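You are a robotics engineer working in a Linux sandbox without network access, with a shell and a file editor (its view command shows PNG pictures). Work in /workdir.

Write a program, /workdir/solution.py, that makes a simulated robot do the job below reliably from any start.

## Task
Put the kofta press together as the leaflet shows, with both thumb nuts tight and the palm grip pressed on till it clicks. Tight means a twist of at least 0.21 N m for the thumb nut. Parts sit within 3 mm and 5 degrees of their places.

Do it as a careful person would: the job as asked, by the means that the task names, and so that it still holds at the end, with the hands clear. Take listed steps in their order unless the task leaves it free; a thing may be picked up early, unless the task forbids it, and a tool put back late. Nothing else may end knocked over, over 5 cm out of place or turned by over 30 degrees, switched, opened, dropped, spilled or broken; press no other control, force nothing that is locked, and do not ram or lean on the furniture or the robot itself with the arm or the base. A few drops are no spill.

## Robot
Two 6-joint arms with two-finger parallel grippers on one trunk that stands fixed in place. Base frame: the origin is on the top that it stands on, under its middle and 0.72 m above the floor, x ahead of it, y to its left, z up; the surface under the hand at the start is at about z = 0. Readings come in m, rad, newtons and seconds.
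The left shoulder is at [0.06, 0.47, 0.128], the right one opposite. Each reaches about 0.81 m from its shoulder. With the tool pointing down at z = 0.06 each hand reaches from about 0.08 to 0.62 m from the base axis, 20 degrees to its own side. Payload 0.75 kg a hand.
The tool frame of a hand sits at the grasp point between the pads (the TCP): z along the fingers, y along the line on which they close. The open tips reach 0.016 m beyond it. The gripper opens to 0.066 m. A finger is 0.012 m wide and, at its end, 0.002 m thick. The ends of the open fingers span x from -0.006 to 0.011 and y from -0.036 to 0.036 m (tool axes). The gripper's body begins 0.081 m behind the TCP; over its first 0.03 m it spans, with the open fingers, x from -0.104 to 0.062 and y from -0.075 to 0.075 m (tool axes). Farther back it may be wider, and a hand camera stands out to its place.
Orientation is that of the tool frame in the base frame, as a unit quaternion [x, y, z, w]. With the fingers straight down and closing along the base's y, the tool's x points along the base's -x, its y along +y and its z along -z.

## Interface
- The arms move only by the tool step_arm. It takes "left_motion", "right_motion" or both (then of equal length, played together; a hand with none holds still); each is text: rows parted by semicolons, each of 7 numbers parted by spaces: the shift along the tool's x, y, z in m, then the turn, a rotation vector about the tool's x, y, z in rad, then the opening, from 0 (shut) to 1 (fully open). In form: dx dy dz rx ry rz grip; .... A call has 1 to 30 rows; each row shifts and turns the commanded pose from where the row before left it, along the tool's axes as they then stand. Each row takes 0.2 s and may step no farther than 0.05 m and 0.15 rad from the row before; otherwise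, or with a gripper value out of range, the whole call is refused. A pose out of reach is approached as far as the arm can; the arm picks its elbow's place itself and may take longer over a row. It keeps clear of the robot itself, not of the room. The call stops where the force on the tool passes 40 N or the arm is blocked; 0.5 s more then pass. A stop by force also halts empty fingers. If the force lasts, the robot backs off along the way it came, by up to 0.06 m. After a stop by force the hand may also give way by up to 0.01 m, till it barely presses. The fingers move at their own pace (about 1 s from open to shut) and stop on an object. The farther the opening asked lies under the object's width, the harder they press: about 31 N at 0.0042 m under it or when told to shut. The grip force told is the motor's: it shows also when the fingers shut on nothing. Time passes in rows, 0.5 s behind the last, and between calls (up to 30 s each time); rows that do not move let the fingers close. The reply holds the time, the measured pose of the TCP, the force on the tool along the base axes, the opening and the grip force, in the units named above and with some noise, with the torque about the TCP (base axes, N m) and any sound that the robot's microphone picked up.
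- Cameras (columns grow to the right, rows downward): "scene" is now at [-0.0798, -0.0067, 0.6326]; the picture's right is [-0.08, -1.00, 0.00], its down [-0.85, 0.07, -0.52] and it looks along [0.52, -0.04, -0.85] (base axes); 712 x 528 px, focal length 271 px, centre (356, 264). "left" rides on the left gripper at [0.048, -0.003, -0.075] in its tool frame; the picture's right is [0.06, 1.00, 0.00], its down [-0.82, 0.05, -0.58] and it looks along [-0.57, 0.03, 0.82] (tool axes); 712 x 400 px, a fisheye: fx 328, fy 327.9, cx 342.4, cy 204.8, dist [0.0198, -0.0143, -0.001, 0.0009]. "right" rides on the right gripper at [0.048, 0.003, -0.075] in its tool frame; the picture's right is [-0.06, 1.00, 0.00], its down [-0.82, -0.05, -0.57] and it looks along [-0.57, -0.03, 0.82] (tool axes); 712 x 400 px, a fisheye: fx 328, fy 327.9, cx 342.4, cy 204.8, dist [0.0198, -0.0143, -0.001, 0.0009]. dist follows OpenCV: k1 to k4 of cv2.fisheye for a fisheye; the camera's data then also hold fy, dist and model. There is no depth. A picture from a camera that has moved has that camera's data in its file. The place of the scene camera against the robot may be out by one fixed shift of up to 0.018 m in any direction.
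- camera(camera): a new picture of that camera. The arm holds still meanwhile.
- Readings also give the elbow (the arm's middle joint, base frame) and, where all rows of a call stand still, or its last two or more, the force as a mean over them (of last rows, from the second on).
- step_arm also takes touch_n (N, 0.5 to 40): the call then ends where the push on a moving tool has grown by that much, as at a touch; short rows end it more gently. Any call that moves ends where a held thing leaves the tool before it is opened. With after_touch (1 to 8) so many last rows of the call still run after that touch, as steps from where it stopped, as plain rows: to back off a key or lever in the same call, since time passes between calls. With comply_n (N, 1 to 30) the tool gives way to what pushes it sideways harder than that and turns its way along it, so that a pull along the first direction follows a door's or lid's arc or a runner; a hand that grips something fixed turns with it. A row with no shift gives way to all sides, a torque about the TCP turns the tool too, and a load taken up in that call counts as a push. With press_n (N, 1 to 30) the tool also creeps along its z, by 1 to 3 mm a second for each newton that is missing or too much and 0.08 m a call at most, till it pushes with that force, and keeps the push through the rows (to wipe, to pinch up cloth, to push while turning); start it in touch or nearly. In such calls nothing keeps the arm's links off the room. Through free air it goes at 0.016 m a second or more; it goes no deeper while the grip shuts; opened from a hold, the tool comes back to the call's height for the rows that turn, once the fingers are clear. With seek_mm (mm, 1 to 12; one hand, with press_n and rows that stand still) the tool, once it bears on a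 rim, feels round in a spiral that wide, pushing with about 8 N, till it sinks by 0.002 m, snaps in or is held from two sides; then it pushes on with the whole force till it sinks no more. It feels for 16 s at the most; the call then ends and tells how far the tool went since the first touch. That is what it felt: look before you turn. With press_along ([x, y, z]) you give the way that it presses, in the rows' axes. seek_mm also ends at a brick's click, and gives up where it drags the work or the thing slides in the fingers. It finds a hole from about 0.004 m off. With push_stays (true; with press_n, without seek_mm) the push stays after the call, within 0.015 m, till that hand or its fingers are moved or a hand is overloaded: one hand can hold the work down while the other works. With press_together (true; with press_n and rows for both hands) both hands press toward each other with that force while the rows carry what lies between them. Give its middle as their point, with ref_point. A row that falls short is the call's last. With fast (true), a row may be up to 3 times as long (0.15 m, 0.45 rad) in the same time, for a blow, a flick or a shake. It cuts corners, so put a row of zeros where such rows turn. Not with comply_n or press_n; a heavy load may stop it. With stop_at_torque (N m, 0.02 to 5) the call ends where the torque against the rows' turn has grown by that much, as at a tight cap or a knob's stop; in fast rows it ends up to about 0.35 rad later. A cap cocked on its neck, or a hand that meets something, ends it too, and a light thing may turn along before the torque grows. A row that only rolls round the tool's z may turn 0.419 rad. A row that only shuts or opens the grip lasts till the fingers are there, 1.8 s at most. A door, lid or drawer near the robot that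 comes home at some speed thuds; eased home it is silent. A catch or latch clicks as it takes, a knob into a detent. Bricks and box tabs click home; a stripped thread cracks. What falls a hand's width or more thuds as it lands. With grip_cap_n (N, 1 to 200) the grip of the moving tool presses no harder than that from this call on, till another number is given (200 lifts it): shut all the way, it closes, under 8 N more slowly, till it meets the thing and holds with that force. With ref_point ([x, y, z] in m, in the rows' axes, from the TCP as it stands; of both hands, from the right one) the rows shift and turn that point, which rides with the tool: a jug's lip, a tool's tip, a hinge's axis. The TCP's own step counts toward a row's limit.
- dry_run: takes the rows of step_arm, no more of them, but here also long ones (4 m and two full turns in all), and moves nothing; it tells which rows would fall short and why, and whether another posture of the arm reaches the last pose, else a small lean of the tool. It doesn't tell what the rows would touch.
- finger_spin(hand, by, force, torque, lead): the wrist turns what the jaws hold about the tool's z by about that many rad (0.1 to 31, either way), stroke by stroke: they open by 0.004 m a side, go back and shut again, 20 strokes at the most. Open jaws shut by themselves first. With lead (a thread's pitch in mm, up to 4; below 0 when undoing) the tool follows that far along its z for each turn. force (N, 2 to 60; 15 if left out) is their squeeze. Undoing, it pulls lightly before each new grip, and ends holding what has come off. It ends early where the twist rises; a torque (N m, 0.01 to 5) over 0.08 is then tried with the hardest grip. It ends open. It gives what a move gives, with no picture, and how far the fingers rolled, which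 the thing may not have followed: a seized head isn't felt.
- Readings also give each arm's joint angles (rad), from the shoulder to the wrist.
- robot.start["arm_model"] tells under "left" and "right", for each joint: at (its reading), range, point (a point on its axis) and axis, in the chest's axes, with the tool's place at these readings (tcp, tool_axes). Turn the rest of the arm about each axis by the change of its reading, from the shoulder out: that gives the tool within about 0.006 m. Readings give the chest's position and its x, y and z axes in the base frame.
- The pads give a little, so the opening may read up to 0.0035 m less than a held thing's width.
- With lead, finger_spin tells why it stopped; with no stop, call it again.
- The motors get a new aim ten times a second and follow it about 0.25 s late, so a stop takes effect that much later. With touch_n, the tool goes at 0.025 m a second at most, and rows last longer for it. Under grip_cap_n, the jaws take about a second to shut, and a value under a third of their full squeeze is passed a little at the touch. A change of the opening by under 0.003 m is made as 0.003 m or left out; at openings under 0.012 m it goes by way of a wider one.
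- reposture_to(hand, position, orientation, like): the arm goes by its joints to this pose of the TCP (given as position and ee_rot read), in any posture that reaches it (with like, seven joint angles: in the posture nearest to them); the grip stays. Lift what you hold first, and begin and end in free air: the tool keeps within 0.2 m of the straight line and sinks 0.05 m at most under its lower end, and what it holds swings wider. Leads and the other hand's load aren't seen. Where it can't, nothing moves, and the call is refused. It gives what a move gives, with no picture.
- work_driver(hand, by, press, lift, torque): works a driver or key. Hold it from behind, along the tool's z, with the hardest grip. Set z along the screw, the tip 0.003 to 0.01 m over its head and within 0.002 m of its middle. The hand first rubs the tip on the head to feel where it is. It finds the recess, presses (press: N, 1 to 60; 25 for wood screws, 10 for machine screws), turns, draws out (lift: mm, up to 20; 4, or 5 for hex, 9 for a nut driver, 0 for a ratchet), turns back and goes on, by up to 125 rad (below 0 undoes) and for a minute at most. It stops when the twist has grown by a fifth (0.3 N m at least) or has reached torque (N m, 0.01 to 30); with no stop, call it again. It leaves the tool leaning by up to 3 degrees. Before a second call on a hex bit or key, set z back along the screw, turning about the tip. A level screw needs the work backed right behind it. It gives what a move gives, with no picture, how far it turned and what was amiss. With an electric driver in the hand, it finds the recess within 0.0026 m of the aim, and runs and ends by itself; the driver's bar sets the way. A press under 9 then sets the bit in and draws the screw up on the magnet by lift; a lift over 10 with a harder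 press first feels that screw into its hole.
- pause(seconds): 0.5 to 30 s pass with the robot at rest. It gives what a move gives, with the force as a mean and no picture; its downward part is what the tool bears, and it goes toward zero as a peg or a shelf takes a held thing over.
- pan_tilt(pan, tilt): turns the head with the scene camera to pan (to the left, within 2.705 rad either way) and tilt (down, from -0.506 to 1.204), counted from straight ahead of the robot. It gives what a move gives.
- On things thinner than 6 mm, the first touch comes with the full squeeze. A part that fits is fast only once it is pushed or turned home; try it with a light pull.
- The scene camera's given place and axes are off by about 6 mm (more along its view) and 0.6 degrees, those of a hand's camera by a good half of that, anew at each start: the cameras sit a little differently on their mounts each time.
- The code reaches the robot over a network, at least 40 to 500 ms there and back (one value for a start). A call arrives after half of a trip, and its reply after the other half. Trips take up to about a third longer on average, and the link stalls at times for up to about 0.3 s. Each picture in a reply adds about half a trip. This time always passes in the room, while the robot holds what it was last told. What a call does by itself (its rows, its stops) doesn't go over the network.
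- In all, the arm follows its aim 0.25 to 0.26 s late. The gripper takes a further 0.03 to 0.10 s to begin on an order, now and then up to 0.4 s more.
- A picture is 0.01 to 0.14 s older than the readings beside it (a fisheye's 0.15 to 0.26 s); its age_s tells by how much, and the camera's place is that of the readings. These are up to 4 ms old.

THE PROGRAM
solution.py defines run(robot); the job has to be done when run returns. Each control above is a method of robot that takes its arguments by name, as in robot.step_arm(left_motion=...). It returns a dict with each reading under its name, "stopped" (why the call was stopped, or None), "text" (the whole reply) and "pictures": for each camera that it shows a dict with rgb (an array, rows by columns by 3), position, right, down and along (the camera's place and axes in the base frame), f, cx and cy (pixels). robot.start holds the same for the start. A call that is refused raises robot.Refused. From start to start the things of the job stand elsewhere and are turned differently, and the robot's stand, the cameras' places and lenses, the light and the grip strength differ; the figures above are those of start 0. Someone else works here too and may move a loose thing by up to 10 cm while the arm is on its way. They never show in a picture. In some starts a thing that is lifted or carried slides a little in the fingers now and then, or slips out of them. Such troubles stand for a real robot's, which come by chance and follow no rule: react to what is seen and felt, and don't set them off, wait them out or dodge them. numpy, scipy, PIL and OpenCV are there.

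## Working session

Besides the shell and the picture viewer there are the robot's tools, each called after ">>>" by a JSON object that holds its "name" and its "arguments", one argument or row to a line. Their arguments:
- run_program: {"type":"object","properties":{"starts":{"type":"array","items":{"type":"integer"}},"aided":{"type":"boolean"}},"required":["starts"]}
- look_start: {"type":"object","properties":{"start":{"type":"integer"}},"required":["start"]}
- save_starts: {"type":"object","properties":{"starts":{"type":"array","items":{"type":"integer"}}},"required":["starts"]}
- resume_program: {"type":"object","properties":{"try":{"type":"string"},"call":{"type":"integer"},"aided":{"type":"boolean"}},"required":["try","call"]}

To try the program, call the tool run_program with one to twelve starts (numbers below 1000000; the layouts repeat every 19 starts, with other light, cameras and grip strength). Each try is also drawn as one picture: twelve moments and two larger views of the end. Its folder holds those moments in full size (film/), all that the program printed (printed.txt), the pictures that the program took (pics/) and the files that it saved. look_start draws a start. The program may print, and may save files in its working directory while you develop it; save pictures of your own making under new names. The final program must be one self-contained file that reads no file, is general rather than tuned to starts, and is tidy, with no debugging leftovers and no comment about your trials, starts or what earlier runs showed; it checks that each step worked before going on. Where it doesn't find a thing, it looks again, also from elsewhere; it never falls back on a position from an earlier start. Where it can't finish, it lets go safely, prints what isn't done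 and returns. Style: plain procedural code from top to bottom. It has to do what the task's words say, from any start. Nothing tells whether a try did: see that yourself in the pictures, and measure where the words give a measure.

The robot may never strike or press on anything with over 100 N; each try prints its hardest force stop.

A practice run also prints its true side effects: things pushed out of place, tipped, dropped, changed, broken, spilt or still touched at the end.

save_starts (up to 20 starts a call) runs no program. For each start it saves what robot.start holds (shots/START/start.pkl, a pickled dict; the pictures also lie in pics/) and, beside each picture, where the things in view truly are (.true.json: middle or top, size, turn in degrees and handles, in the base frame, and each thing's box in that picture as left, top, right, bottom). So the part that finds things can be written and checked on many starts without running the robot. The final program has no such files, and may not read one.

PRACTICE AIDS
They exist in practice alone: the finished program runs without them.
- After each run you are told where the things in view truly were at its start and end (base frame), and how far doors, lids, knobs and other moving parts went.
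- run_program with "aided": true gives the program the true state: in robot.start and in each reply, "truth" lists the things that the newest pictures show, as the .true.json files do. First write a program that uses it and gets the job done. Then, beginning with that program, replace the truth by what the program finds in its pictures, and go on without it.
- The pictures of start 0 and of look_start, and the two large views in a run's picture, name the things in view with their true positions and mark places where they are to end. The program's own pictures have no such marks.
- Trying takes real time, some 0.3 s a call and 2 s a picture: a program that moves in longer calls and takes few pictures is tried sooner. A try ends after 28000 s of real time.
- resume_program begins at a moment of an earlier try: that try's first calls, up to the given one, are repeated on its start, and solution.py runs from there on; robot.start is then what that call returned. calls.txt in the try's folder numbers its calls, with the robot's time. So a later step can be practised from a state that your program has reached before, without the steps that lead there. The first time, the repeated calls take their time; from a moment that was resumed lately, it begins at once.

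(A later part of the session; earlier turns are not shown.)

View /workdir/v/sheet0.png

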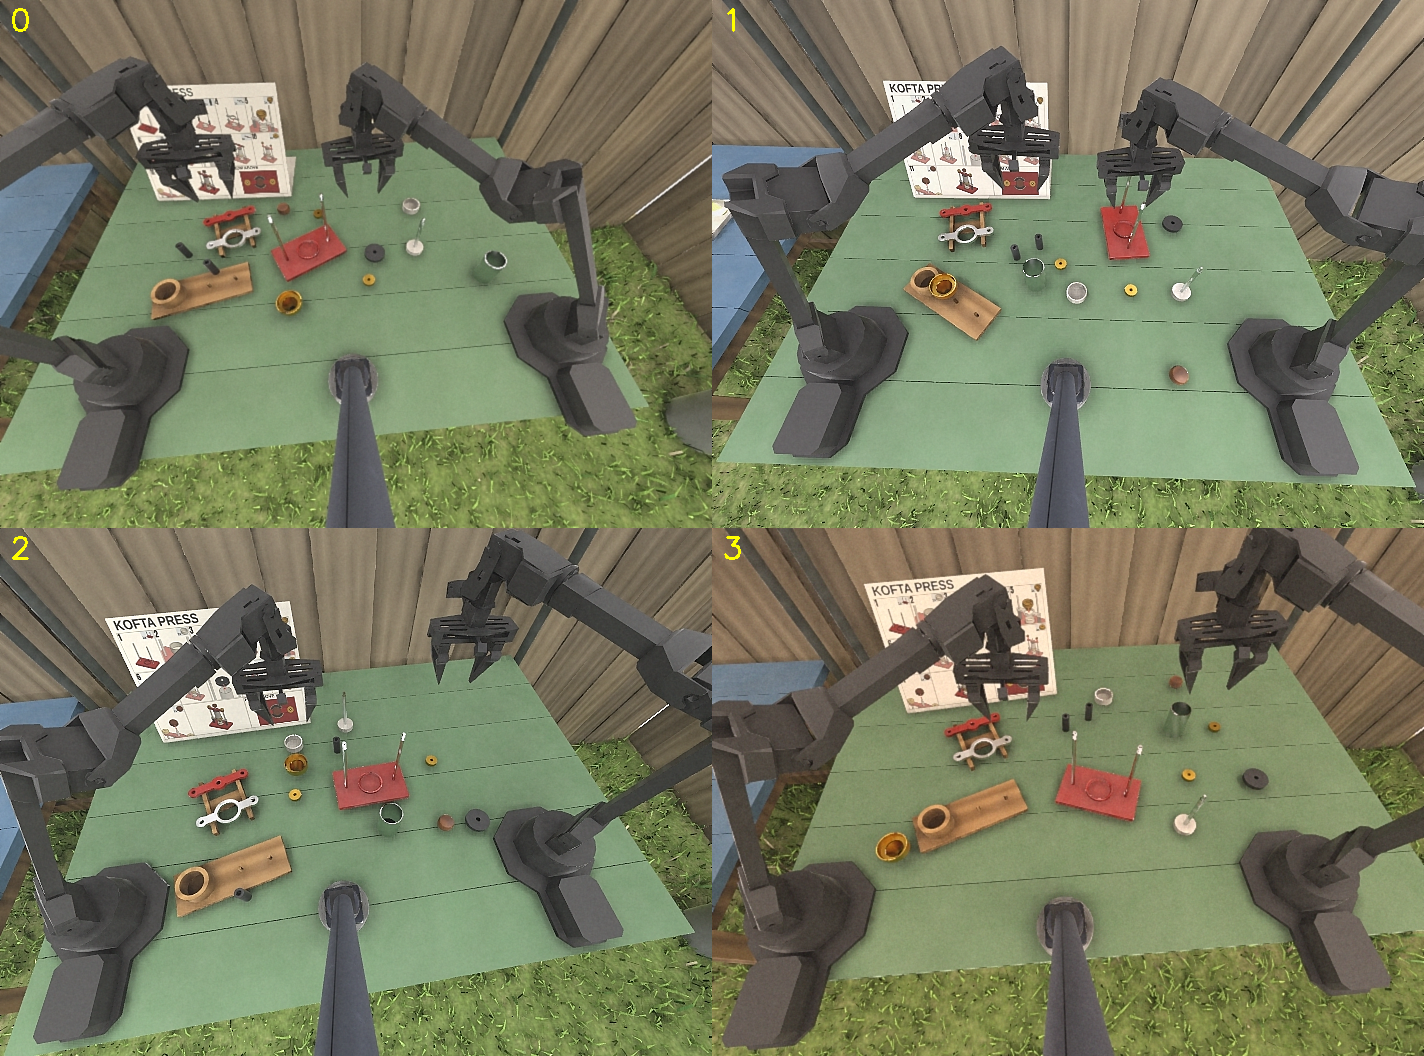

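View /workdir/v/sheet3.png

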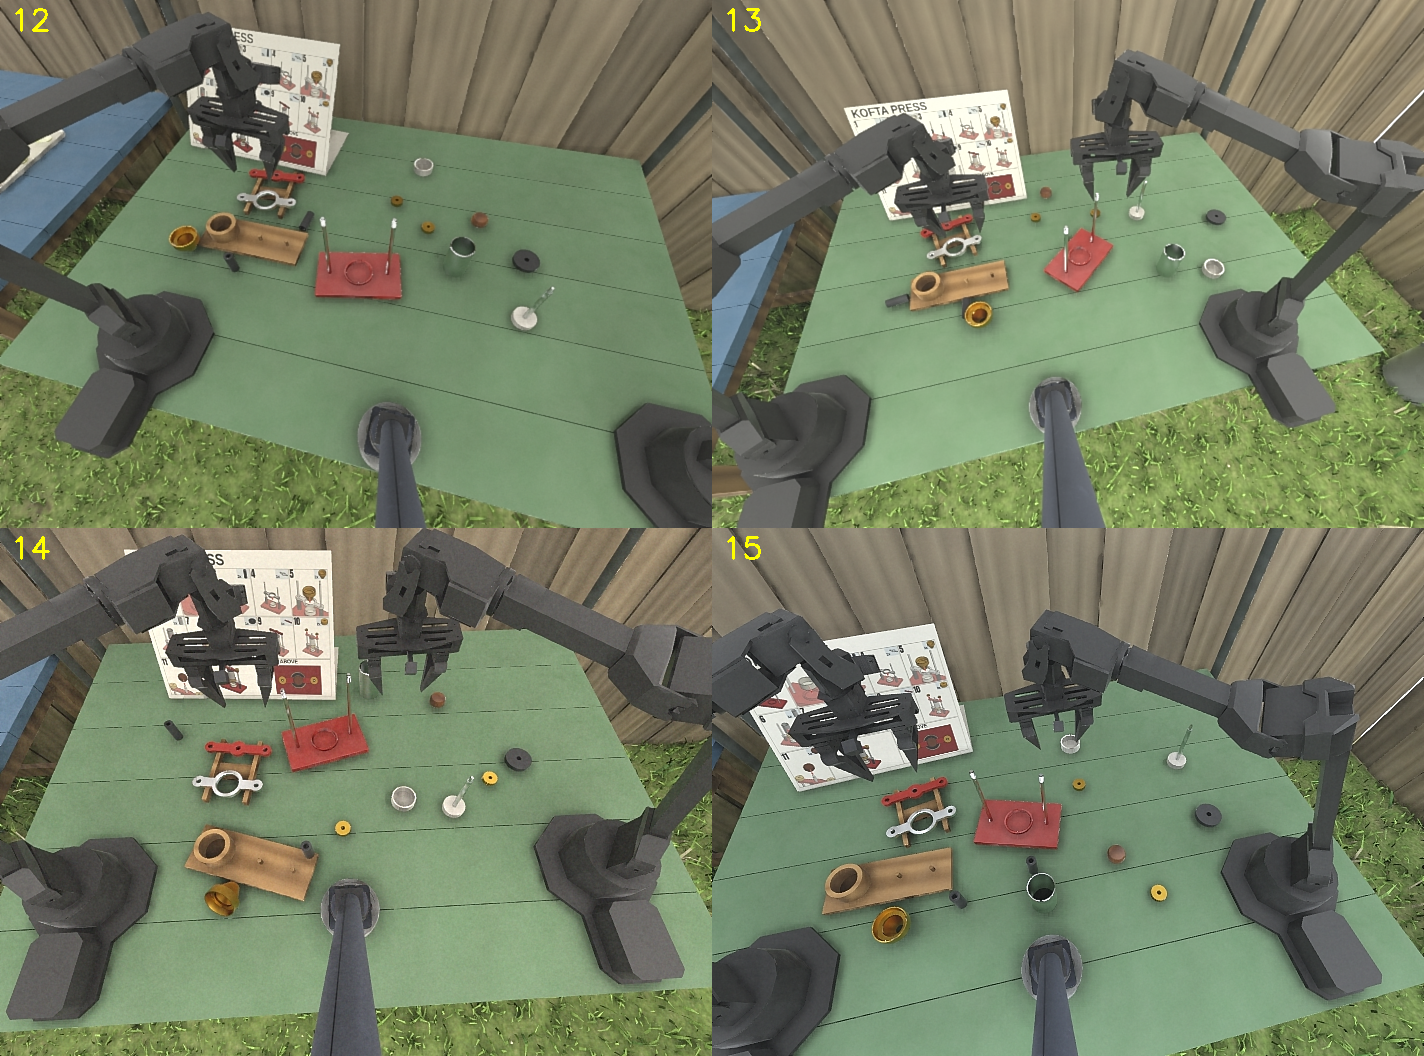

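View /workdir/v/sheet1.png

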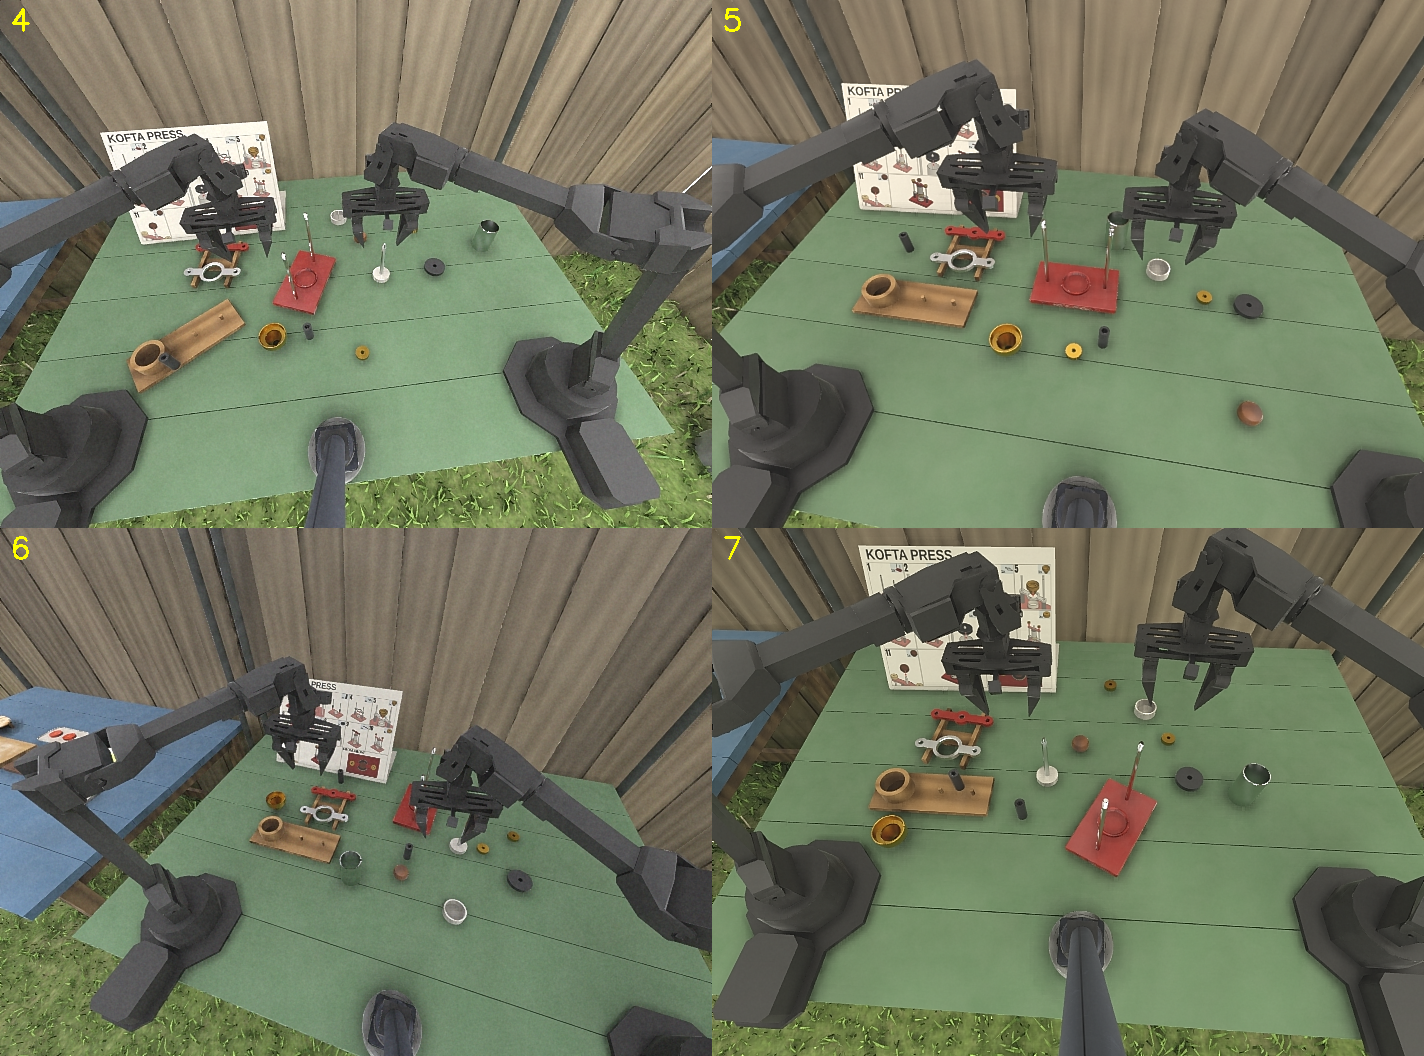

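```bash
cd /workdir; cat > solution.py <<'E'
import numpy as np, pickle
from scipy.spatial.transform import Rotation as Rot
def rows_to(p0,R0,p1,R1,g,step=0.03,astep=0.12,tail=0):
    rv=Rot.from_matrix(R0.T@R1).as_rotvec()
    n=max(1,int(np.ceil(max(np.linalg.norm(p1-p0)/step,np.linalg.norm(rv)/astep))))
    out=[];R=R0
    for i in range(n):
        d=R.T@(p1-p0)/n
        out.append(' '.join(f'{v:.6f}' for v in [*d,*(rv/n),g]))
        R=R@Rot.from_rotvec(rv/n).as_matrix()
    out+=[f'0 0 0 0 0 0 {g}']*tail
    return ';'.join(out)
def down(yaw=0,pitch=0):
    return Rot.from_euler('z',yaw).as_matrix()@Rot.from_euler('y',-pitch).as_matrix()@np.diag([-1.,1,-1])
def run(robot):
    r=robot.start
    cmd={h:(np.array(r[h+'_position']),Rot.from_quat(r[h+'_ee_rot']).as_matrix()) for h in('left','right')}
    def go(h,p,R,g=1,**k):
        p=np.array(p,float)
        r=robot.step_arm(**{h+'_motion':rows_to(*cmd[h],p,R,g)},**k)
        cmd[h]=(p,R)
        Rm=Rot.from_quat(r[h+'_ee_rot']).as_matrix()
        print(h,'cmd',p,'err',np.round((np.array(r[h+'_position'])-p)*1000,1),np.round(np.degrees(Rot.from_matrix(Rm@R.T).as_rotvec()),2),r['stopped'],r['clock'],list(r['pictures']))
        return r
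    r=go('left',[0.42,0.357,0.25],down(0,0.6)); print(r['text'])
    r=robot.camera(camera='left'); print(r['text'])
    for y in (0.47,0.357,0.25):
        for x,z in ((0.54,0.27),(0.50,0.17)):
            go('left',[x,y,z],down(0,0.9)); robot.camera(camera='left')
    go('left',[0.3,0.45,0.3],down(0,0))
    go('right',[0.3,-0.45,0.3],down(0,0))
    print(robot.pan_tilt(pan=0.4,tilt=0.6)['text']); robot.camera(camera='scene')
    for i in range(3):
        r=robot.step_arm(left_motion='0 0 0 0 0 0 1'); print(r['left_position'])
    print(robot.dry_run(left_motion='0 0 0.5 0 0 0 1'))
E
```

```text
(no output)
```

>>> {"name": "run_program", "arguments": {
  "starts": [0]
}}

```text
start 0: the program ran to its end; ended at 24 s after 22 calls; force stops 0; side effects: none; picture: runs/002_start0/film.png
truly, at the start (base frame, m): press base middle [0.343, 0.095, 0.096], turned 116.0 degrees; drip cup middle [0.478, -0.216, 0.01], turned -94.0 degrees; leg sleeve middle [0.366, 0.428, 0.025], turned 159.0 degrees; leg sleeve middle [0.298, 0.338, 0.037], turned -17.0 degrees; ring cradle middle [0.397, 0.3, 0.02], turned -73.0 degrees; brass nozzle middle [0.181, 0.136, 0.022], turned -52.0 degrees; steel barrel middle [0.229, -0.361, 0.04], turned -124.0 degrees; piston middle [0.327, -0.197, 0.066], turned -39.0 degrees; barrel guide middle [0.318, -0.085, 0.009], turned 175.0 degrees; yoke bar middle [0.483, 0.326, 0.02], turned -73.0 degrees; thumb nut middle [0.476, 0.066, 0.007], turned -165.0 degrees; thumb nut middle [0.238, -0.06, 0.007], turned -123.0 degrees; palm grip middle [0.501, 0.171, 0.014], turned 151.0 degrees; wooden rest middle [0.435, 0.312, 0.008], turned -73.0 degrees; drying board middle [0.252, 0.364, 0.022], turned -77.0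 degrees; leaflet middle [0.671, 0.357, 0.133], turned -93.0 degrees
truly, at the end (base frame, m): press base middle [0.343, 0.095, 0.096], turned 116.0 degrees; drip cup middle [0.478, -0.216, 0.01], turned -94.0 degrees; leg sleeve middle [0.366, 0.428, 0.025], turned 159.0 degrees; leg sleeve middle [0.298, 0.338, 0.037], turned -17.0 degrees; ring cradle middle [0.397, 0.3, 0.02], turned -73.0 degrees; brass nozzle middle [0.181, 0.136, 0.022], turned -52.0 degrees; steel barrel middle [0.229, -0.361, 0.04], turned -124.0 degrees; piston middle [0.327, -0.197, 0.066], turned -39.0 degrees; barrel guide middle [0.318, -0.085, 0.009], turned 175.0 degrees; yoke bar middle [0.483, 0.326, 0.02], turned -73.0 degrees; thumb nut middle [0.476, 0.066, 0.007], turned -165.0 degrees; thumb nut middle [0.238, -0.06, 0.007], turned -123.0 degrees; palm grip middle [0.501, 0.171, 0.014], turned 151.0 degrees; drying board middle [0.252, 0.364, 0.022], turned -77.0 degrees; wooden rest middle [0.435, 0.312, 0.008], turned -73.0 degrees; leaflet middle [0.671, 0.357, 0.133], turned -93.0 degrees
p_width: 0.0661
left_grasp_force: 0.1
left_joint angles: [0.429, -0.276, 0.0, 1.911, -0.272, 0.981, 0.52]
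left_elbow: [0.0382, 0.4801, 0.4332]
right_position: [0.3497, -0.0463, 0.2203]
right_ee_rot: [0.001, 1.0, -0.006, -0.004]
right_force: [-4.4, -5.4, -2.5]
right_torque: [0.15, -0.08, -0.01]
right_grip_width: 0.0661
right_grasp_force: 0.1
right_joint angles: [0.972, 0.658, 0.0, 0.606, 0.0, 1.895, 0.972]
right_elbow: [0.1898, -0.28, 0.3291]
left joints allow a turn about the tool's z of: [3.491, -2.443]
chest position: [-0.0001, -0.0, 0.1279]
chest axes: [[1.0, 0.0, 0.0], [0.0, 1.0, 0.0], [0.0, 0.0, 1.0]]
head pan, tilt: [-0.084, 1.025]
taken
left cmd [0.54 0.47 0.27] err [-4.8 -1.  -4.7] [-0.51  1.    0.01] None 3.9 []
left cmd [0.5  0.47 0.17] err [-0.2 -1.5 -4.6] [-0.62  0.9  -0.04] None 5.5 []
left cmd [0.54  0.357 0.27 ] err [-2.7  1.  -4.1] [-0.56  0.38  0.11] None 7.5 []
left cmd [0.5   0.357 0.17 ] err [ 2.4  0.9 -1.6] [-0.56  0.64  0.62] None 9.2 []
left cmd [0.54 0.25 0.27] err [-0.7  1.1 -1.5] [-0.31  0.13  0.11] None 11.2 []
left cmd [0.5  0.25 0.17] err [ 2.5  0.2 -2.1] [0.01 0.64 0.51] None 12.8 []
left cmd [0.3  0.45 0.3 ] err [-1.5 -1.6 -3.4] [-0.34  0.57 -0.11] None 15.8 []
right cmd [ 0.3  -0.45  0.3 ] err [ 2.5 -1.5 -1.2] [0.8 0.  0. ] None 19.2 []
clock: 20.7
left_position: [0.298, 0.4484, 0.2981]
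left_ee_rot: [0.001, 1.0, -0.004, -0.004]
left_force: [0.7, -0.3, -2.1]
left_torque: [-0.01, -0.13, 0.04]
left_grip_width: 0.0661
left_grasp_force: 0.1
left_joint angles: [0.084, -0.365, 0.0, 1.705, 0.009, 1.81, 0.082]
left_elbow: [0.0091, 0.4741, 0.43]
right_position: [0.3022, -0.4516, 0.2987]
right_ee_rot: [-0.001, 1.0, 0.007, -0.001]
right_force: [3.0, -0.4, 0.6]
right_torque: [-0.03, -0.19, -0.02]
right_grip_width: 0.0661
right_grasp_force: 0.2
right_joint angles: [0.065, -0.356, 0.0, 1.696, 0.014, 1.803, 0.066]
right_elbow: [0.0111, -0.4732, 0.4299]
chest position: [-0.0001, -0.0, 0.1279]
chest axes: [[1.0, 0.0, 0.0], [0.0, 1.0, 0.0], [0.0, 0.0, 1.0]]
head pan, tilt: [0.398, 0.602]
[0.2979, 0.4484, 0.2983]
[0.2979, 0.4482, 0.2986]
[0.298, 0.4487, 0.2987]
{'stopped': None, 'text': "left hand would fall short: row 1 (row 1: the arm can't take that pose from this posture; short by 0.018 m and 0.0 rad; another posture of the arm reaches the last pose)", 'left hand would fall short': "row 1 (row 1: the arm can't take that pose from this posture; short by 0.018 m and 0.0 rad; another posture of the arm reaches the last pose)", 'pictures': {}}
```

```bash
cd /workdir; ls runs/002_start0 runs/002_start0/pics; cat runs/002_start0/calls.txt | cut -c1-200 | head -8; python3 - <<'E'
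import cv2,glob,numpy as np
f=sorted(glob.glob('/workdir/runs/002_start0/pics/*left.png'))
ims=[cv2.imread(x)[::-1,::-1] for x in f]
print(f)
ims=ims[-6:]
cv2.imwrite('/workdir/v/a.png',np.vstack([np.hstack(ims[0:2]),np.hstack(ims[2:4]),np.hstack(ims[4:6])]))
E
```

```text
runs/002_start0:
calls.txt
film
film.png
pics
printed.txt
solution.py

runs/002_start0/pics:
000_left.json
000_left.png
000_right.json
000_right.png
000_scene.json
000_scene.png
002_left.json
002_left.png
004_left.json
004_left.png
007_left.json
007_left.png
009_left.json
009_left.png
011_left.json
011_left.png
014_left.json
014_left.png
016_left.json
016_left.png
021_scene.json
021_scene.png
1 1.8 s step_arm
2 2.0 s camera
3 3.9 s step_arm
4 4.0 s camera
5 5.5 s step_arm
6 5.6 s camera
7 7.5 s step_arm
8 7.7 s camera
['/workdir/runs/002_start0/pics/000_left.png', '/workdir/runs/002_start0/pics/002_left.png', '/workdir/runs/002_start0/pics/004_left.png', '/workdir/runs/002_start0/pics/007_left.png', '/workdir/runs/002_start0/pics/009_left.png', '/workdir/runs/002_start0/pics/011_left.png', '/workdir/runs/002_start0/pics/014_left.png', '/workdir/runs/002_start0/pics/016_left.png']
```

View /workdir/v/a.png

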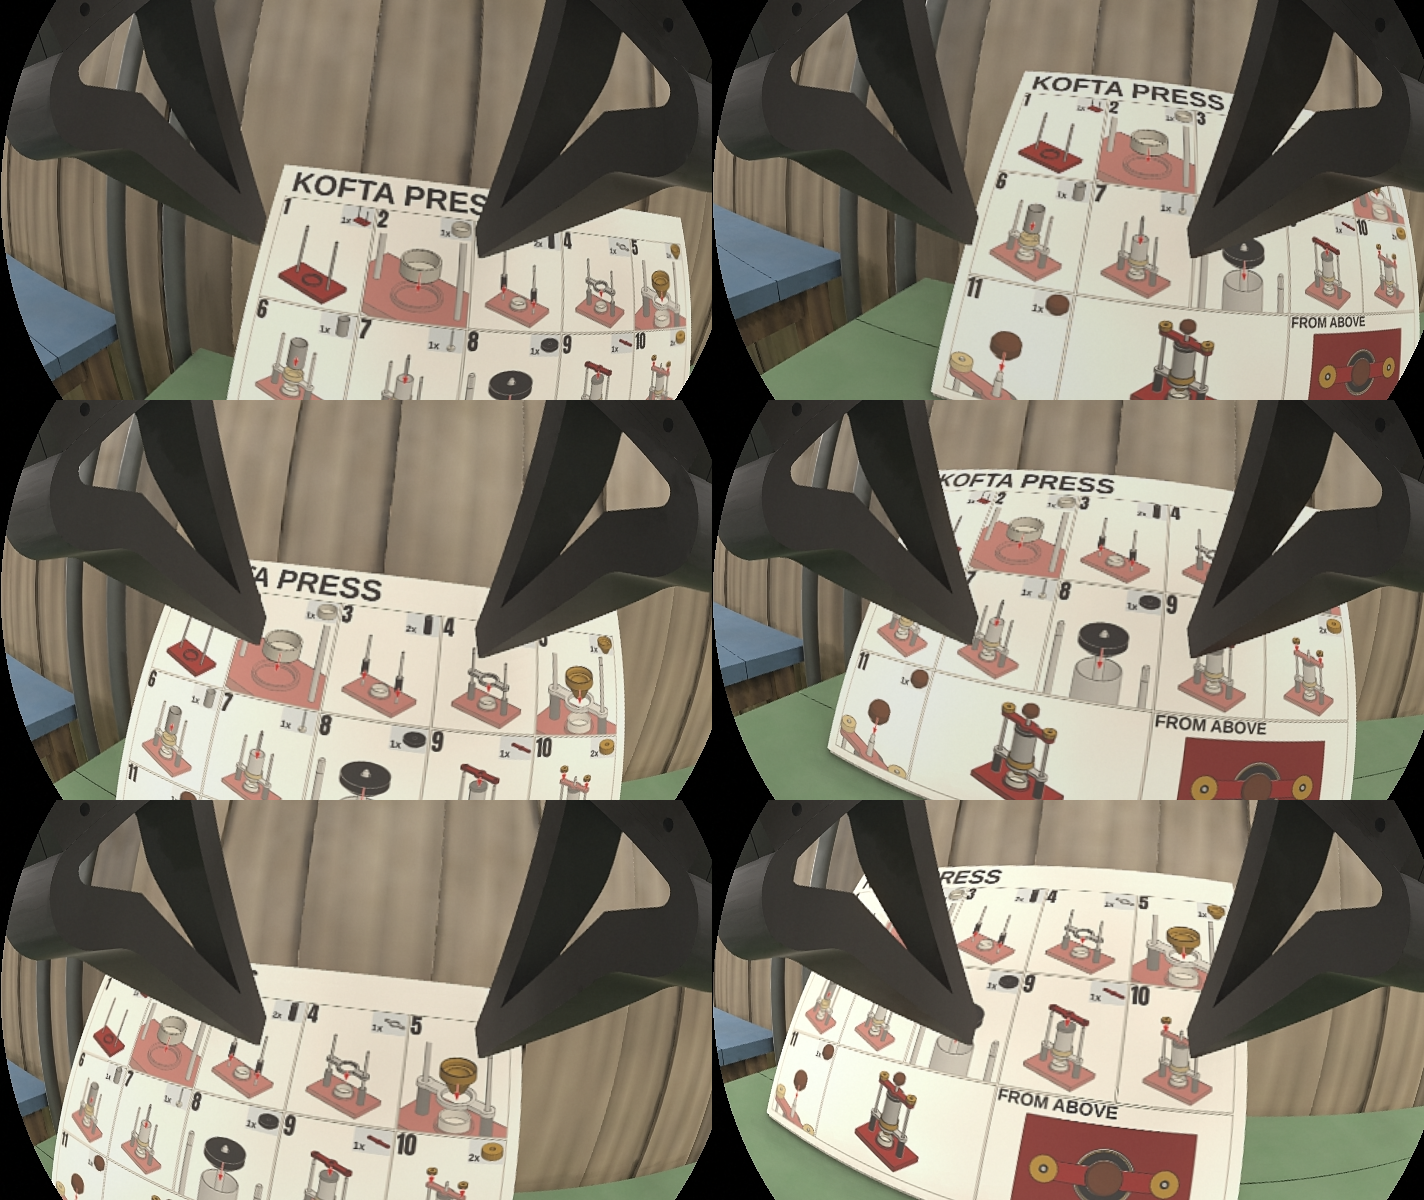

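```bash
cd /workdir; cat > head0.py <<'E'
import numpy as np, pickle
from scipy.spatial.transform import Rotation as Rot
def rows_to(p0,R0,p1,R1,g,step=0.04,astep=0.14,tail=0):
    rv=Rot.from_matrix(R0.T@R1).as_rotvec()
    n=max(1,int(np.ceil(max(np.linalg.norm(p1-p0)/step,np.linalg.norm(rv)/astep))))
    out=[];R=R0
    for i in range(n):
        d=R.T@(p1-p0)/n
        out.append(' '.join(f'{v:.6f}' for v in [*d,*(rv/n),g]))
        R=R@Rot.from_rotvec(rv/n).as_matrix()
    out+=[f'0 0 0 0 0 0 {g}']*tail
    return ';'.join(out)
def down(yaw=0,pitch=0):
    return Rot.from_euler('z',yaw).as_matrix()@Rot.from_euler('y',-pitch).as_matrix()@np.diag([-1.,1,-1])
LOG=[]
def run(robot):
    r=robot.start
    cmd={h:(np.array(r[h+'_position']),Rot.from_quat(r[h+'_ee_rot']).as_matrix()) for h in('left','right')}
    last={'r':r}
    def go(h,p,R,g=1,tail=1,**k):
        p=np.array(p,float)
        r=robot.step_arm(**{h+'_motion':rows_to(*cmd[h],p,R,g,tail=tail)},**k)
        cmd[h]=(p,R); last['r']=r
        Rm=Rot.from_quat(r[h+'_ee_rot']).as_matrix()
        print(h,'cmd',p.round(3),'err',np.round((np.array(r[h+'_position'])-p)*1000,1),np.round(np.degrees(Rot.from_matrix(Rm@R.T).as_rotvec()),2),r['stopped'],r['clock'])
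        return r
    def shot(h,tag=''):
        r=robot.camera(camera=h)
        LOG.append(dict(tag=tag,h=h,pic=r['pictures'][h],r=last['r'],truth=r.get('truth'),cmd=dict(cmd)))
        return r
    try: body(robot,go,shot,cmd)
    finally: pickle.dump(LOG,open('log.pkl','wb'))
E
cat head0.py > solution.py; cat >> solution.py <<'E'
def body(robot,go,shot,cmd):
    print(robot.start['truth'][0])
    T={}
    for t in robot.start['truth']: T.setdefault(t['name'],[]).append(np.array(t['centre']))
    go('left',[0.42,0.357,0.25],down(0,0.6))
    for x,z in((0.60,0.235),(0.56,0.15),(0.53,0.075)):
      for y in (0.50,0.40,0.30,0.21):
        go('left',[x,y,z],down(0,0.6)); r=shot('left','leaf')
    print(r.keys(), r['truth'])
    go('left',[0.45,0.3,0.15],down(0,0))
    for n,p,R in [('yoke',[0.475,0.326,0.06],down(0.3,0)),('cradle',[0.39,0.3,0.06],down(0.3,0)),('cradle',[0.39,0.3,0.07],down(0.3,-0.5)),('yoke',[0.475,0.326,0.07],down(0.3,-0.5))]:
        go('left',p,R); shot('left',n)
    go('left',[0.36,0.428,0.12],down(0,0))
    go('left',[0.36,0.428,0.075],down(0,0)); shot('left','sleeve')
    go('left',[0.36,0.428,0.14],down(0,0))
    go('left',[0.181,0.136,0.14],down(-1.0,0))
    go('left',[0.181,0.136,0.075],down(-1.0,0)); shot('left','nozzle')
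    go('left',[0.181,0.136,0.075],down(-1.0,-0.4)); shot('left','nozzle')
    go('left',[0.175,0.19,0.06],down(-1.5,0.6)); shot('left','nozzle')
    go('left',[0.181,0.19,0.25],down(-1.0,0))
    go('left',[0.343,0.095,0.25],down(-1.0,0));shot('left','base')
    go('left',[0.314,0.154,0.22],down(-1.0,0));shot('left','rod')
    go('left',[0.3,0.4,0.3],down(0,0))
    for n,z in (('piston',0.16),('barrel guide',0.05),('drip cup',0.05),('steel barrel',0.11),('thumb nut',0.045)):
        c=T[n][-1]
        go('right',[*cmd['right'][0][:2],0.22],cmd['right'][1])
        go('right',[c[0],c[1],0.22],down(0.3,0))
        go('right',[c[0],c[1],z],down(0.3,0)); shot('right',n)
        go('right',[c[0],c[1],z],down(0.3,-0.45)); shot('right',n)
E
```

```text
(no output)
```

>>> {"name": "run_program", "arguments": {
  "starts": [0],
  "aided": true
}}

```text
start 0: the program ran to its end; ended at 88 s after 81 calls; force stops 1, the hardest at 57 N; side effects: none; picture: runs/003_start0/film.png
truly, at the start (base frame, m): press base middle [0.343, 0.095, 0.096], turned 116.0 degrees; drip cup middle [0.478, -0.216, 0.01], turned -94.0 degrees; leg sleeve middle [0.366, 0.428, 0.025], turned 159.0 degrees; leg sleeve middle [0.298, 0.338, 0.037], turned -17.0 degrees; ring cradle middle [0.397, 0.3, 0.02], turned -73.0 degrees; brass nozzle middle [0.181, 0.136, 0.022], turned -52.0 degrees; steel barrel middle [0.229, -0.361, 0.04], turned -124.0 degrees; piston middle [0.327, -0.197, 0.066], turned -39.0 degrees; barrel guide middle [0.318, -0.085, 0.009], turned 175.0 degrees; yoke bar middle [0.483, 0.326, 0.02], turned -73.0 degrees; thumb nut middle [0.476, 0.066, 0.007], turned -165.0 degrees; thumb nut middle [0.238, -0.06, 0.007], turned -123.0 degrees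; palm grip middle [0.501, 0.171, 0.014], turned 151.0 degrees; wooden rest middle [0.435, 0.312, 0.008], turned -73.0 degrees; drying board middle [0.252, 0.364, 0.022], turned -77.0 degrees; leaflet middle [0.671, 0.357, 0.133], turned -93.0 degrees
truly, at the end (base frame, m): press base middle [0.343, 0.095, 0.096], turned 116.0 degrees; drip cup middle [0.478, -0.216, 0.01], turned -94.0 degrees; leg sleeve middle [0.366, 0.428, 0.025], turned 159.0 degrees; leg sleeve middle [0.298, 0.338, 0.037], turned -17.0 degrees; ring cradle middle [0.397, 0.3, 0.02], turned -73.0 degrees; brass nozzle middle [0.181, 0.136, 0.022], turned -52.0 degrees; steel barrel middle [0.229, -0.361, 0.04], turned -124.0 degrees; piston middle [0.327, -0.197, 0.066], turned -39.0 degrees; barrel guide middle [0.318, -0.085, 0.009], turned 175.0 degrees; yoke bar middle [0.483, 0.326, 0.02], turned -73.0 degrees; thumb nut middle [0.476, 0.066, 0.007], turned -165.0 degrees; thumb nut middle [0.172, -0.026, 0.007], turned 162.0 degrees; palm grip middle [0.501, 0.171, 0.014], turned 151.0 degrees; drying board middle [0.252, 0.364, 0.022], turned -77.0 degrees; wooden rest middle [0.435, 0.312, 0.008], turned -73.0 degrees; leaflet middle [0.671, 0.357, 0.133], turned -93.0 degrees
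.03  0.  ] None 37.0
left cmd [0.181 0.136 0.14 ] err [-0.5  1.  -0.9] [ 0.29 -0.42  0.07] None 39.6
left cmd [0.181 0.136 0.075] err [ 1.4 -1.8  2.6] [-0.17 -0.56  0.07] None 40.8
left cmd [0.181 0.136 0.075] err [0.6 0.6 0.7] [-0.1 -0.5 -0.3] None 42.5
left cmd [0.175 0.19  0.06 ] err [-0.5 -2.1 -1.3] [ 0.49 -0.22 -0.42] None 45.1
left cmd [0.181 0.19  0.25 ] err [0.2 1.  0. ] [ 0.04 -0.41  0.07] None 47.4
left cmd [0.343 0.095 0.25 ] err [-2.8  1.3  0.2] [ 0.4  -0.22  0.07] None 49.2
left cmd [0.314 0.154 0.22 ] err [-1.  -3.1 -6. ] [1.03 0.22 0.01] None 50.6
left cmd [0.3 0.4 0.3] err [ 0.5 -2.1 -3.4] [ 0.    0.57 -0.34] None 53.2
right cmd [ 0.35  -0.046  0.22 ] err [0.  0.  3.1] [ 0.23 -0.11 -0.  ] None 54.3
right cmd [ 0.327 -0.197  0.22 ] err [ 1.7 -1.1 -3.4] [-0.43  0.52 -0.05] None 55.9
right cmd [ 0.327 -0.197  0.16 ] err [ 1.4 -1.5  4.3] [ 0.52 -0.38 -0.05] None 57.1
right cmd [ 0.327 -0.197  0.16 ] err [-0.2 -0.7  1.6] [ 0.12 -0.28  0.15] None 59.0
right cmd [ 0.327 -0.197  0.22 ] err [ 0.3  0.1 -1.8] [-0.15  0.16  0.31] None 60.4
right cmd [ 0.318 -0.085  0.22 ] err [-2.2 -2.7 -0.8] [-0.28  0.31  0.42] None 62.0
right cmd [ 0.318 -0.085  0.05 ] err [-0.1  0.   5.6] [ 0.64 -0.37  0.3 ] None 63.8
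right cmd [ 0.318 -0.085  0.05 ] err [ 0.5 -0.9  3.1] [ 0.28 -0.48  0.24] None 65.7
right cmd [ 0.318 -0.085  0.22 ] err [-1.4 -1.8 -4.6] [ 0.61 -0.57  0.04] None 67.6
right cmd [ 0.478 -0.216  0.22 ] err [ -2.8  -1.4 -14.7] [ 0.25  1.43 -0.28] None 69.6
right cmd [ 0.478 -0.216  0.05 ] err [ 1.   1.  -3.5] [ 0.94 -0.09 -0.28] None 71.5
right cmd [ 0.478 -0.216  0.05 ] err [-0.8  1.7 -6.7] [ 0.48 -0.11  0.29] None 73.3
right cmd [ 0.478 -0.216  0.22 ] err [  1.8   4.1 -86. ] [ 1.52 -1.73  0.12] None 74.7
right cmd [ 0.229 -0.361  0.22 ] err [ -2.7   0.1 -84.9] [ 0.83 -0.11 -0.17] None 77.2
right cmd [ 0.229 -0.361  0.11 ] err [ -1.4   1.8 -82.5] [ 1.04 -0.77 -0.17] None 78.7
right cmd [ 0.229 -0.361  0.11 ] err [ -3.    1.1 -84.8] [ 1.   -0.74  0.08] None 80.5
right cmd [ 0.229 -0.361  0.22 ] err [ -5.9   0.5 -87.5] [0.73 0.29 0.11] None 82.1
right cmd [ 0.238 -0.06   0.22 ] err [ -2.5  -1.2 -83.1] [ 0.5  -0.27  0.19] None 84.5
right cmd [ 0.238 -0.06   0.045] err [ -0.6   1.9 -28.9] [ 1.16 -0.75 -1.56] stopped in row 6 (right hand): the force on the tool passed its limit at 57 N (the readings are from after the stop); the commanded pose is now the measured one 86.3
right cmd [ 0.238 -0.06   0.045] err [ -0.8   1.9 -27.5] [ 1.48 -1.31 -1.32] None 88.1
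```

```bash
cd /workdir; head -c 2500 runs/003_start0/printed.txt; ls runs/003_start0; cat > vis.py <<'E'
import cv2,numpy as np,pickle
def grid(ims,cols,path):
    h=max(i.shape[0] for i in ims);w=max(i.shape[1] for i in ims)
    ims=[cv2.copyMakeBorder(i,0,h-i.shape[0],0,w-i.shape[1],0) for i in ims]
    while len(ims)%cols: ims.append(ims[0]*0)
    cv2.imwrite(path,np.vstack([np.hstack(ims[i:i+cols]) for i in range(0,len(ims),cols)]))
E
python3 - <<'E'
from vis import *
L=pickle.load(open('/workdir/runs/003_start0/log.pkl','rb'))
print([(i,l['tag']) for i,l in enumerate(L)])
ims=[l['pic']['rgb'][::-1,::-1,::-1][150:,130:620].copy() for l in L[:12]]
grid(ims,4,'/workdir/v/a.png')
E
```

```text
{'name': 'press base', 'centre': [0.343, 0.095, 0.096], 'size': [0.18, 0.11, 0.193], 'yaw': 116.0, 'tilt': 0, 'foot_top_z': [0.0, 0.193]}
left cmd [0.42  0.357 0.25 ] err [ 0.4 -3.9 -3.2] [-0.4   0.66  0.12] None 1.8
left cmd [0.6   0.5   0.235] err [-3.4 -1.2 -4.2] [-0.57  0.44  0.3 ] None 3.8
left cmd [0.6   0.4   0.235] err [-3.3 -1.1 -0.8] [-0.55  0.41 -0.17] None 5.5
left cmd [0.6   0.3   0.235] err [-4.1  1.1 -1.5] [-0.33  0.41 -0.1 ] None 7.1
left cmd [0.6   0.21  0.235] err [-1.5  0.  -0.9] [-0.22  0.41 -0.07] None 8.7
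left cmd [0.56 0.5  0.15] err [-0.3 -1.4 -9.1] [-0.68  1.28  0.27] None 11.4
left cmd [0.56 0.4  0.15] err [-2.9 -0.7 -3.2] [-0.54  0.55  0.19] None 13.0
left cmd [0.56 0.3  0.15] err [-2.  -1.7  0.2] [-0.36  0.3   0.01] None 14.6
left cmd [0.56 0.21 0.15] err [-2.2 -1.8  0.1] [-0.11  0.3  -0.03] None 16.2
left cmd [0.53  0.5   0.075] err [ 1.  -3.3 -1.2] [-0.65  0.44  0.16] None 18.9
left cmd [0.53  0.4   0.075] err [-3.5  0.6 -1.5] [-0.51  0.41  0.08] None 20.5
left cmd [0.53  0.3   0.075] err [-2.2  1.8  1.9] [-0.36  0.3   0.01] None 22.1
left cmd [0.53  0.21  0.075] err [-1.4  3.1  0.7] [-0.14  0.3   0.08] None 23.7
dict_keys(['stopped', 'text', 'taken', 'truth', 'pictures']) [{'name': 'press base', 'centre': [0.343, 0.095, 0.096], 'size': [0.18, 0.11, 0.193], 'yaw': 116.0, 'tilt': 0, 'foot_top_z': [0.0, 0.193]}, {'name': 'drip cup', 'centre': [0.478, -0.216, 0.01], 'size': [0.05, 0.05, 0.02], 'yaw': -94.0, 'tilt': 0, 'foot_top_z': [0.0, 0.02]}, {'name': 'leg sleeve', 'centre': [0.366, 0.428, 0.025], 'size': [0.02, 0.02, 0.05], 'yaw': 159.0, 'tilt': 0, 'foot_top_z': [0.0, 0.05]}, {'name': 'leg sleeve', 'centre': [0.298, 0.338, 0.037], 'size': [0.02, 0.02, 0.05], 'yaw': -17.0, 'tilt': 0, 'foot_top_z': [0.012, 0.062]}, {'name': 'ring cradle', 'centre': [0.397, 0.3, 0.02], 'size': [0.15, 0.063, 0.008], 'yaw': -73.0, 'tilt': 0, 'foot_top_z': [0.016, 0.024]}, {'name': 'brass nozzle', 'centre': [0.181, 0.136, 0.022], 'size': [0.059, 0.059, 0.044], 'yaw': -52.0, 'tilt': 0, 'foot_top_z': [0.0, 0.044]}, {'name': 'steel barrel', 'centre': [0.229, -0.361, 0.04], 'size': [0.051, 0.051, 0.08], 'yaw': -124.0, 'tilt': 0, 'foot_top_z': [0.0, 0.08]}, {'name': 'piston', 'centre': [0.327, -0.197, 0.066], 'size': [0.045, 0.045, 0.132], 'yaw': -39.0, 'tilt': 0, 'foot_top_z': [0.0, 0.132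]}, {'name': 'barrel guide', 'centre': [0.318, -0.085, 0.009], 'size': [0.056, 0.056, 0.017], 'yaw': 175.0, 'tilt': 0, 'foot_top_z': [0.0, 0.017]}, {'name': 'yoke bar'calls.txt
film
film.png
log.pkl
pics
printed.txt
solution.py
[(0, 'leaf'), (1, 'leaf'), (2, 'leaf'), (3, 'leaf'), (4, 'leaf'), (5, 'leaf'), (6, 'leaf'), (7, 'leaf'), (8, 'leaf'), (9, 'leaf'), (10, 'leaf'), (11, 'leaf'), (12, 'yoke'), (13, 'cradle'), (14, 'cradle'), (15, 'yoke'), (16, 'sleeve'), (17, 'nozzle'), (18, 'nozzle'), (19, 'nozzle'), (20, 'base'), (21, 'rod'), (22, 'piston'), (23, 'piston'), (24, 'barrel guide'), (25, 'barrel guide'), (26, 'drip cup'), (27, 'drip cup'), (28, 'steel barrel'), (29, 'steel barrel'), (30, 'thumb nut'), (31, 'thumb nut')]
```

View /workdir/v/a.png

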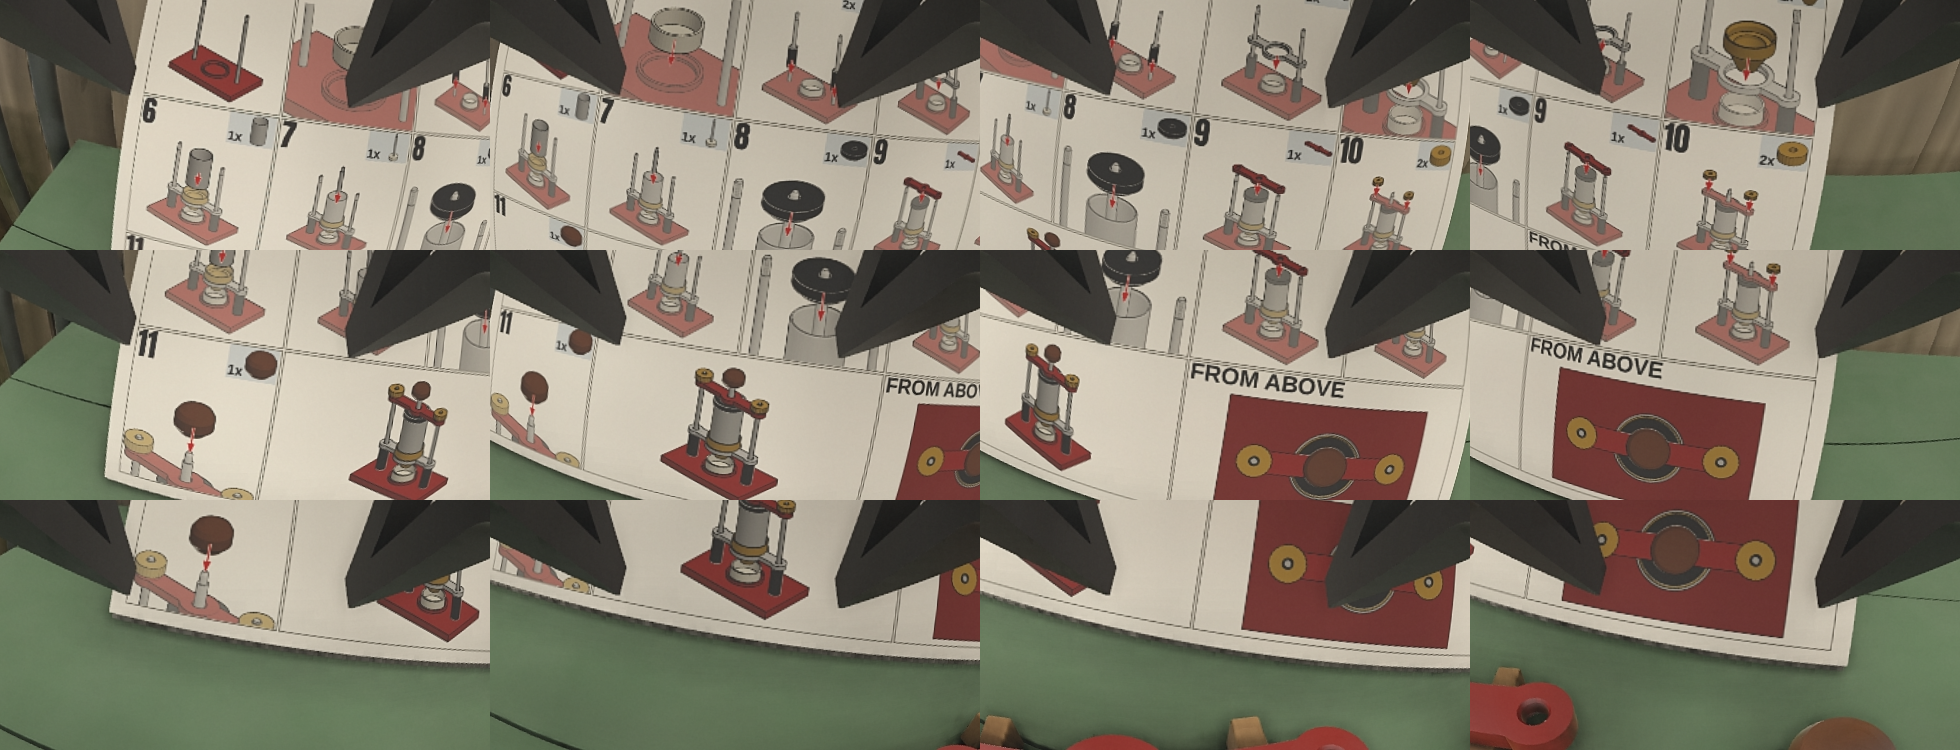

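```bash
cd /workdir; python3 - <<'E'
from vis import *
L=pickle.load(open('/workdir/runs/003_start0/log.pkl','rb'))
ims=[l['pic']['rgb'][...,::-1][:330,40:680].copy() for l in L[12:28]]
for i,(m,l) in enumerate(zip(ims,L[12:])): cv2.putText(m,f"{i+12} {l['tag']}",(5,320),0,0.6,(0,255,255),1)
grid(ims[:9],3,'/workdir/v/a.png');grid(ims[9:],3,'/workdir/v/b.png')
E
```

```text
(no output)
```

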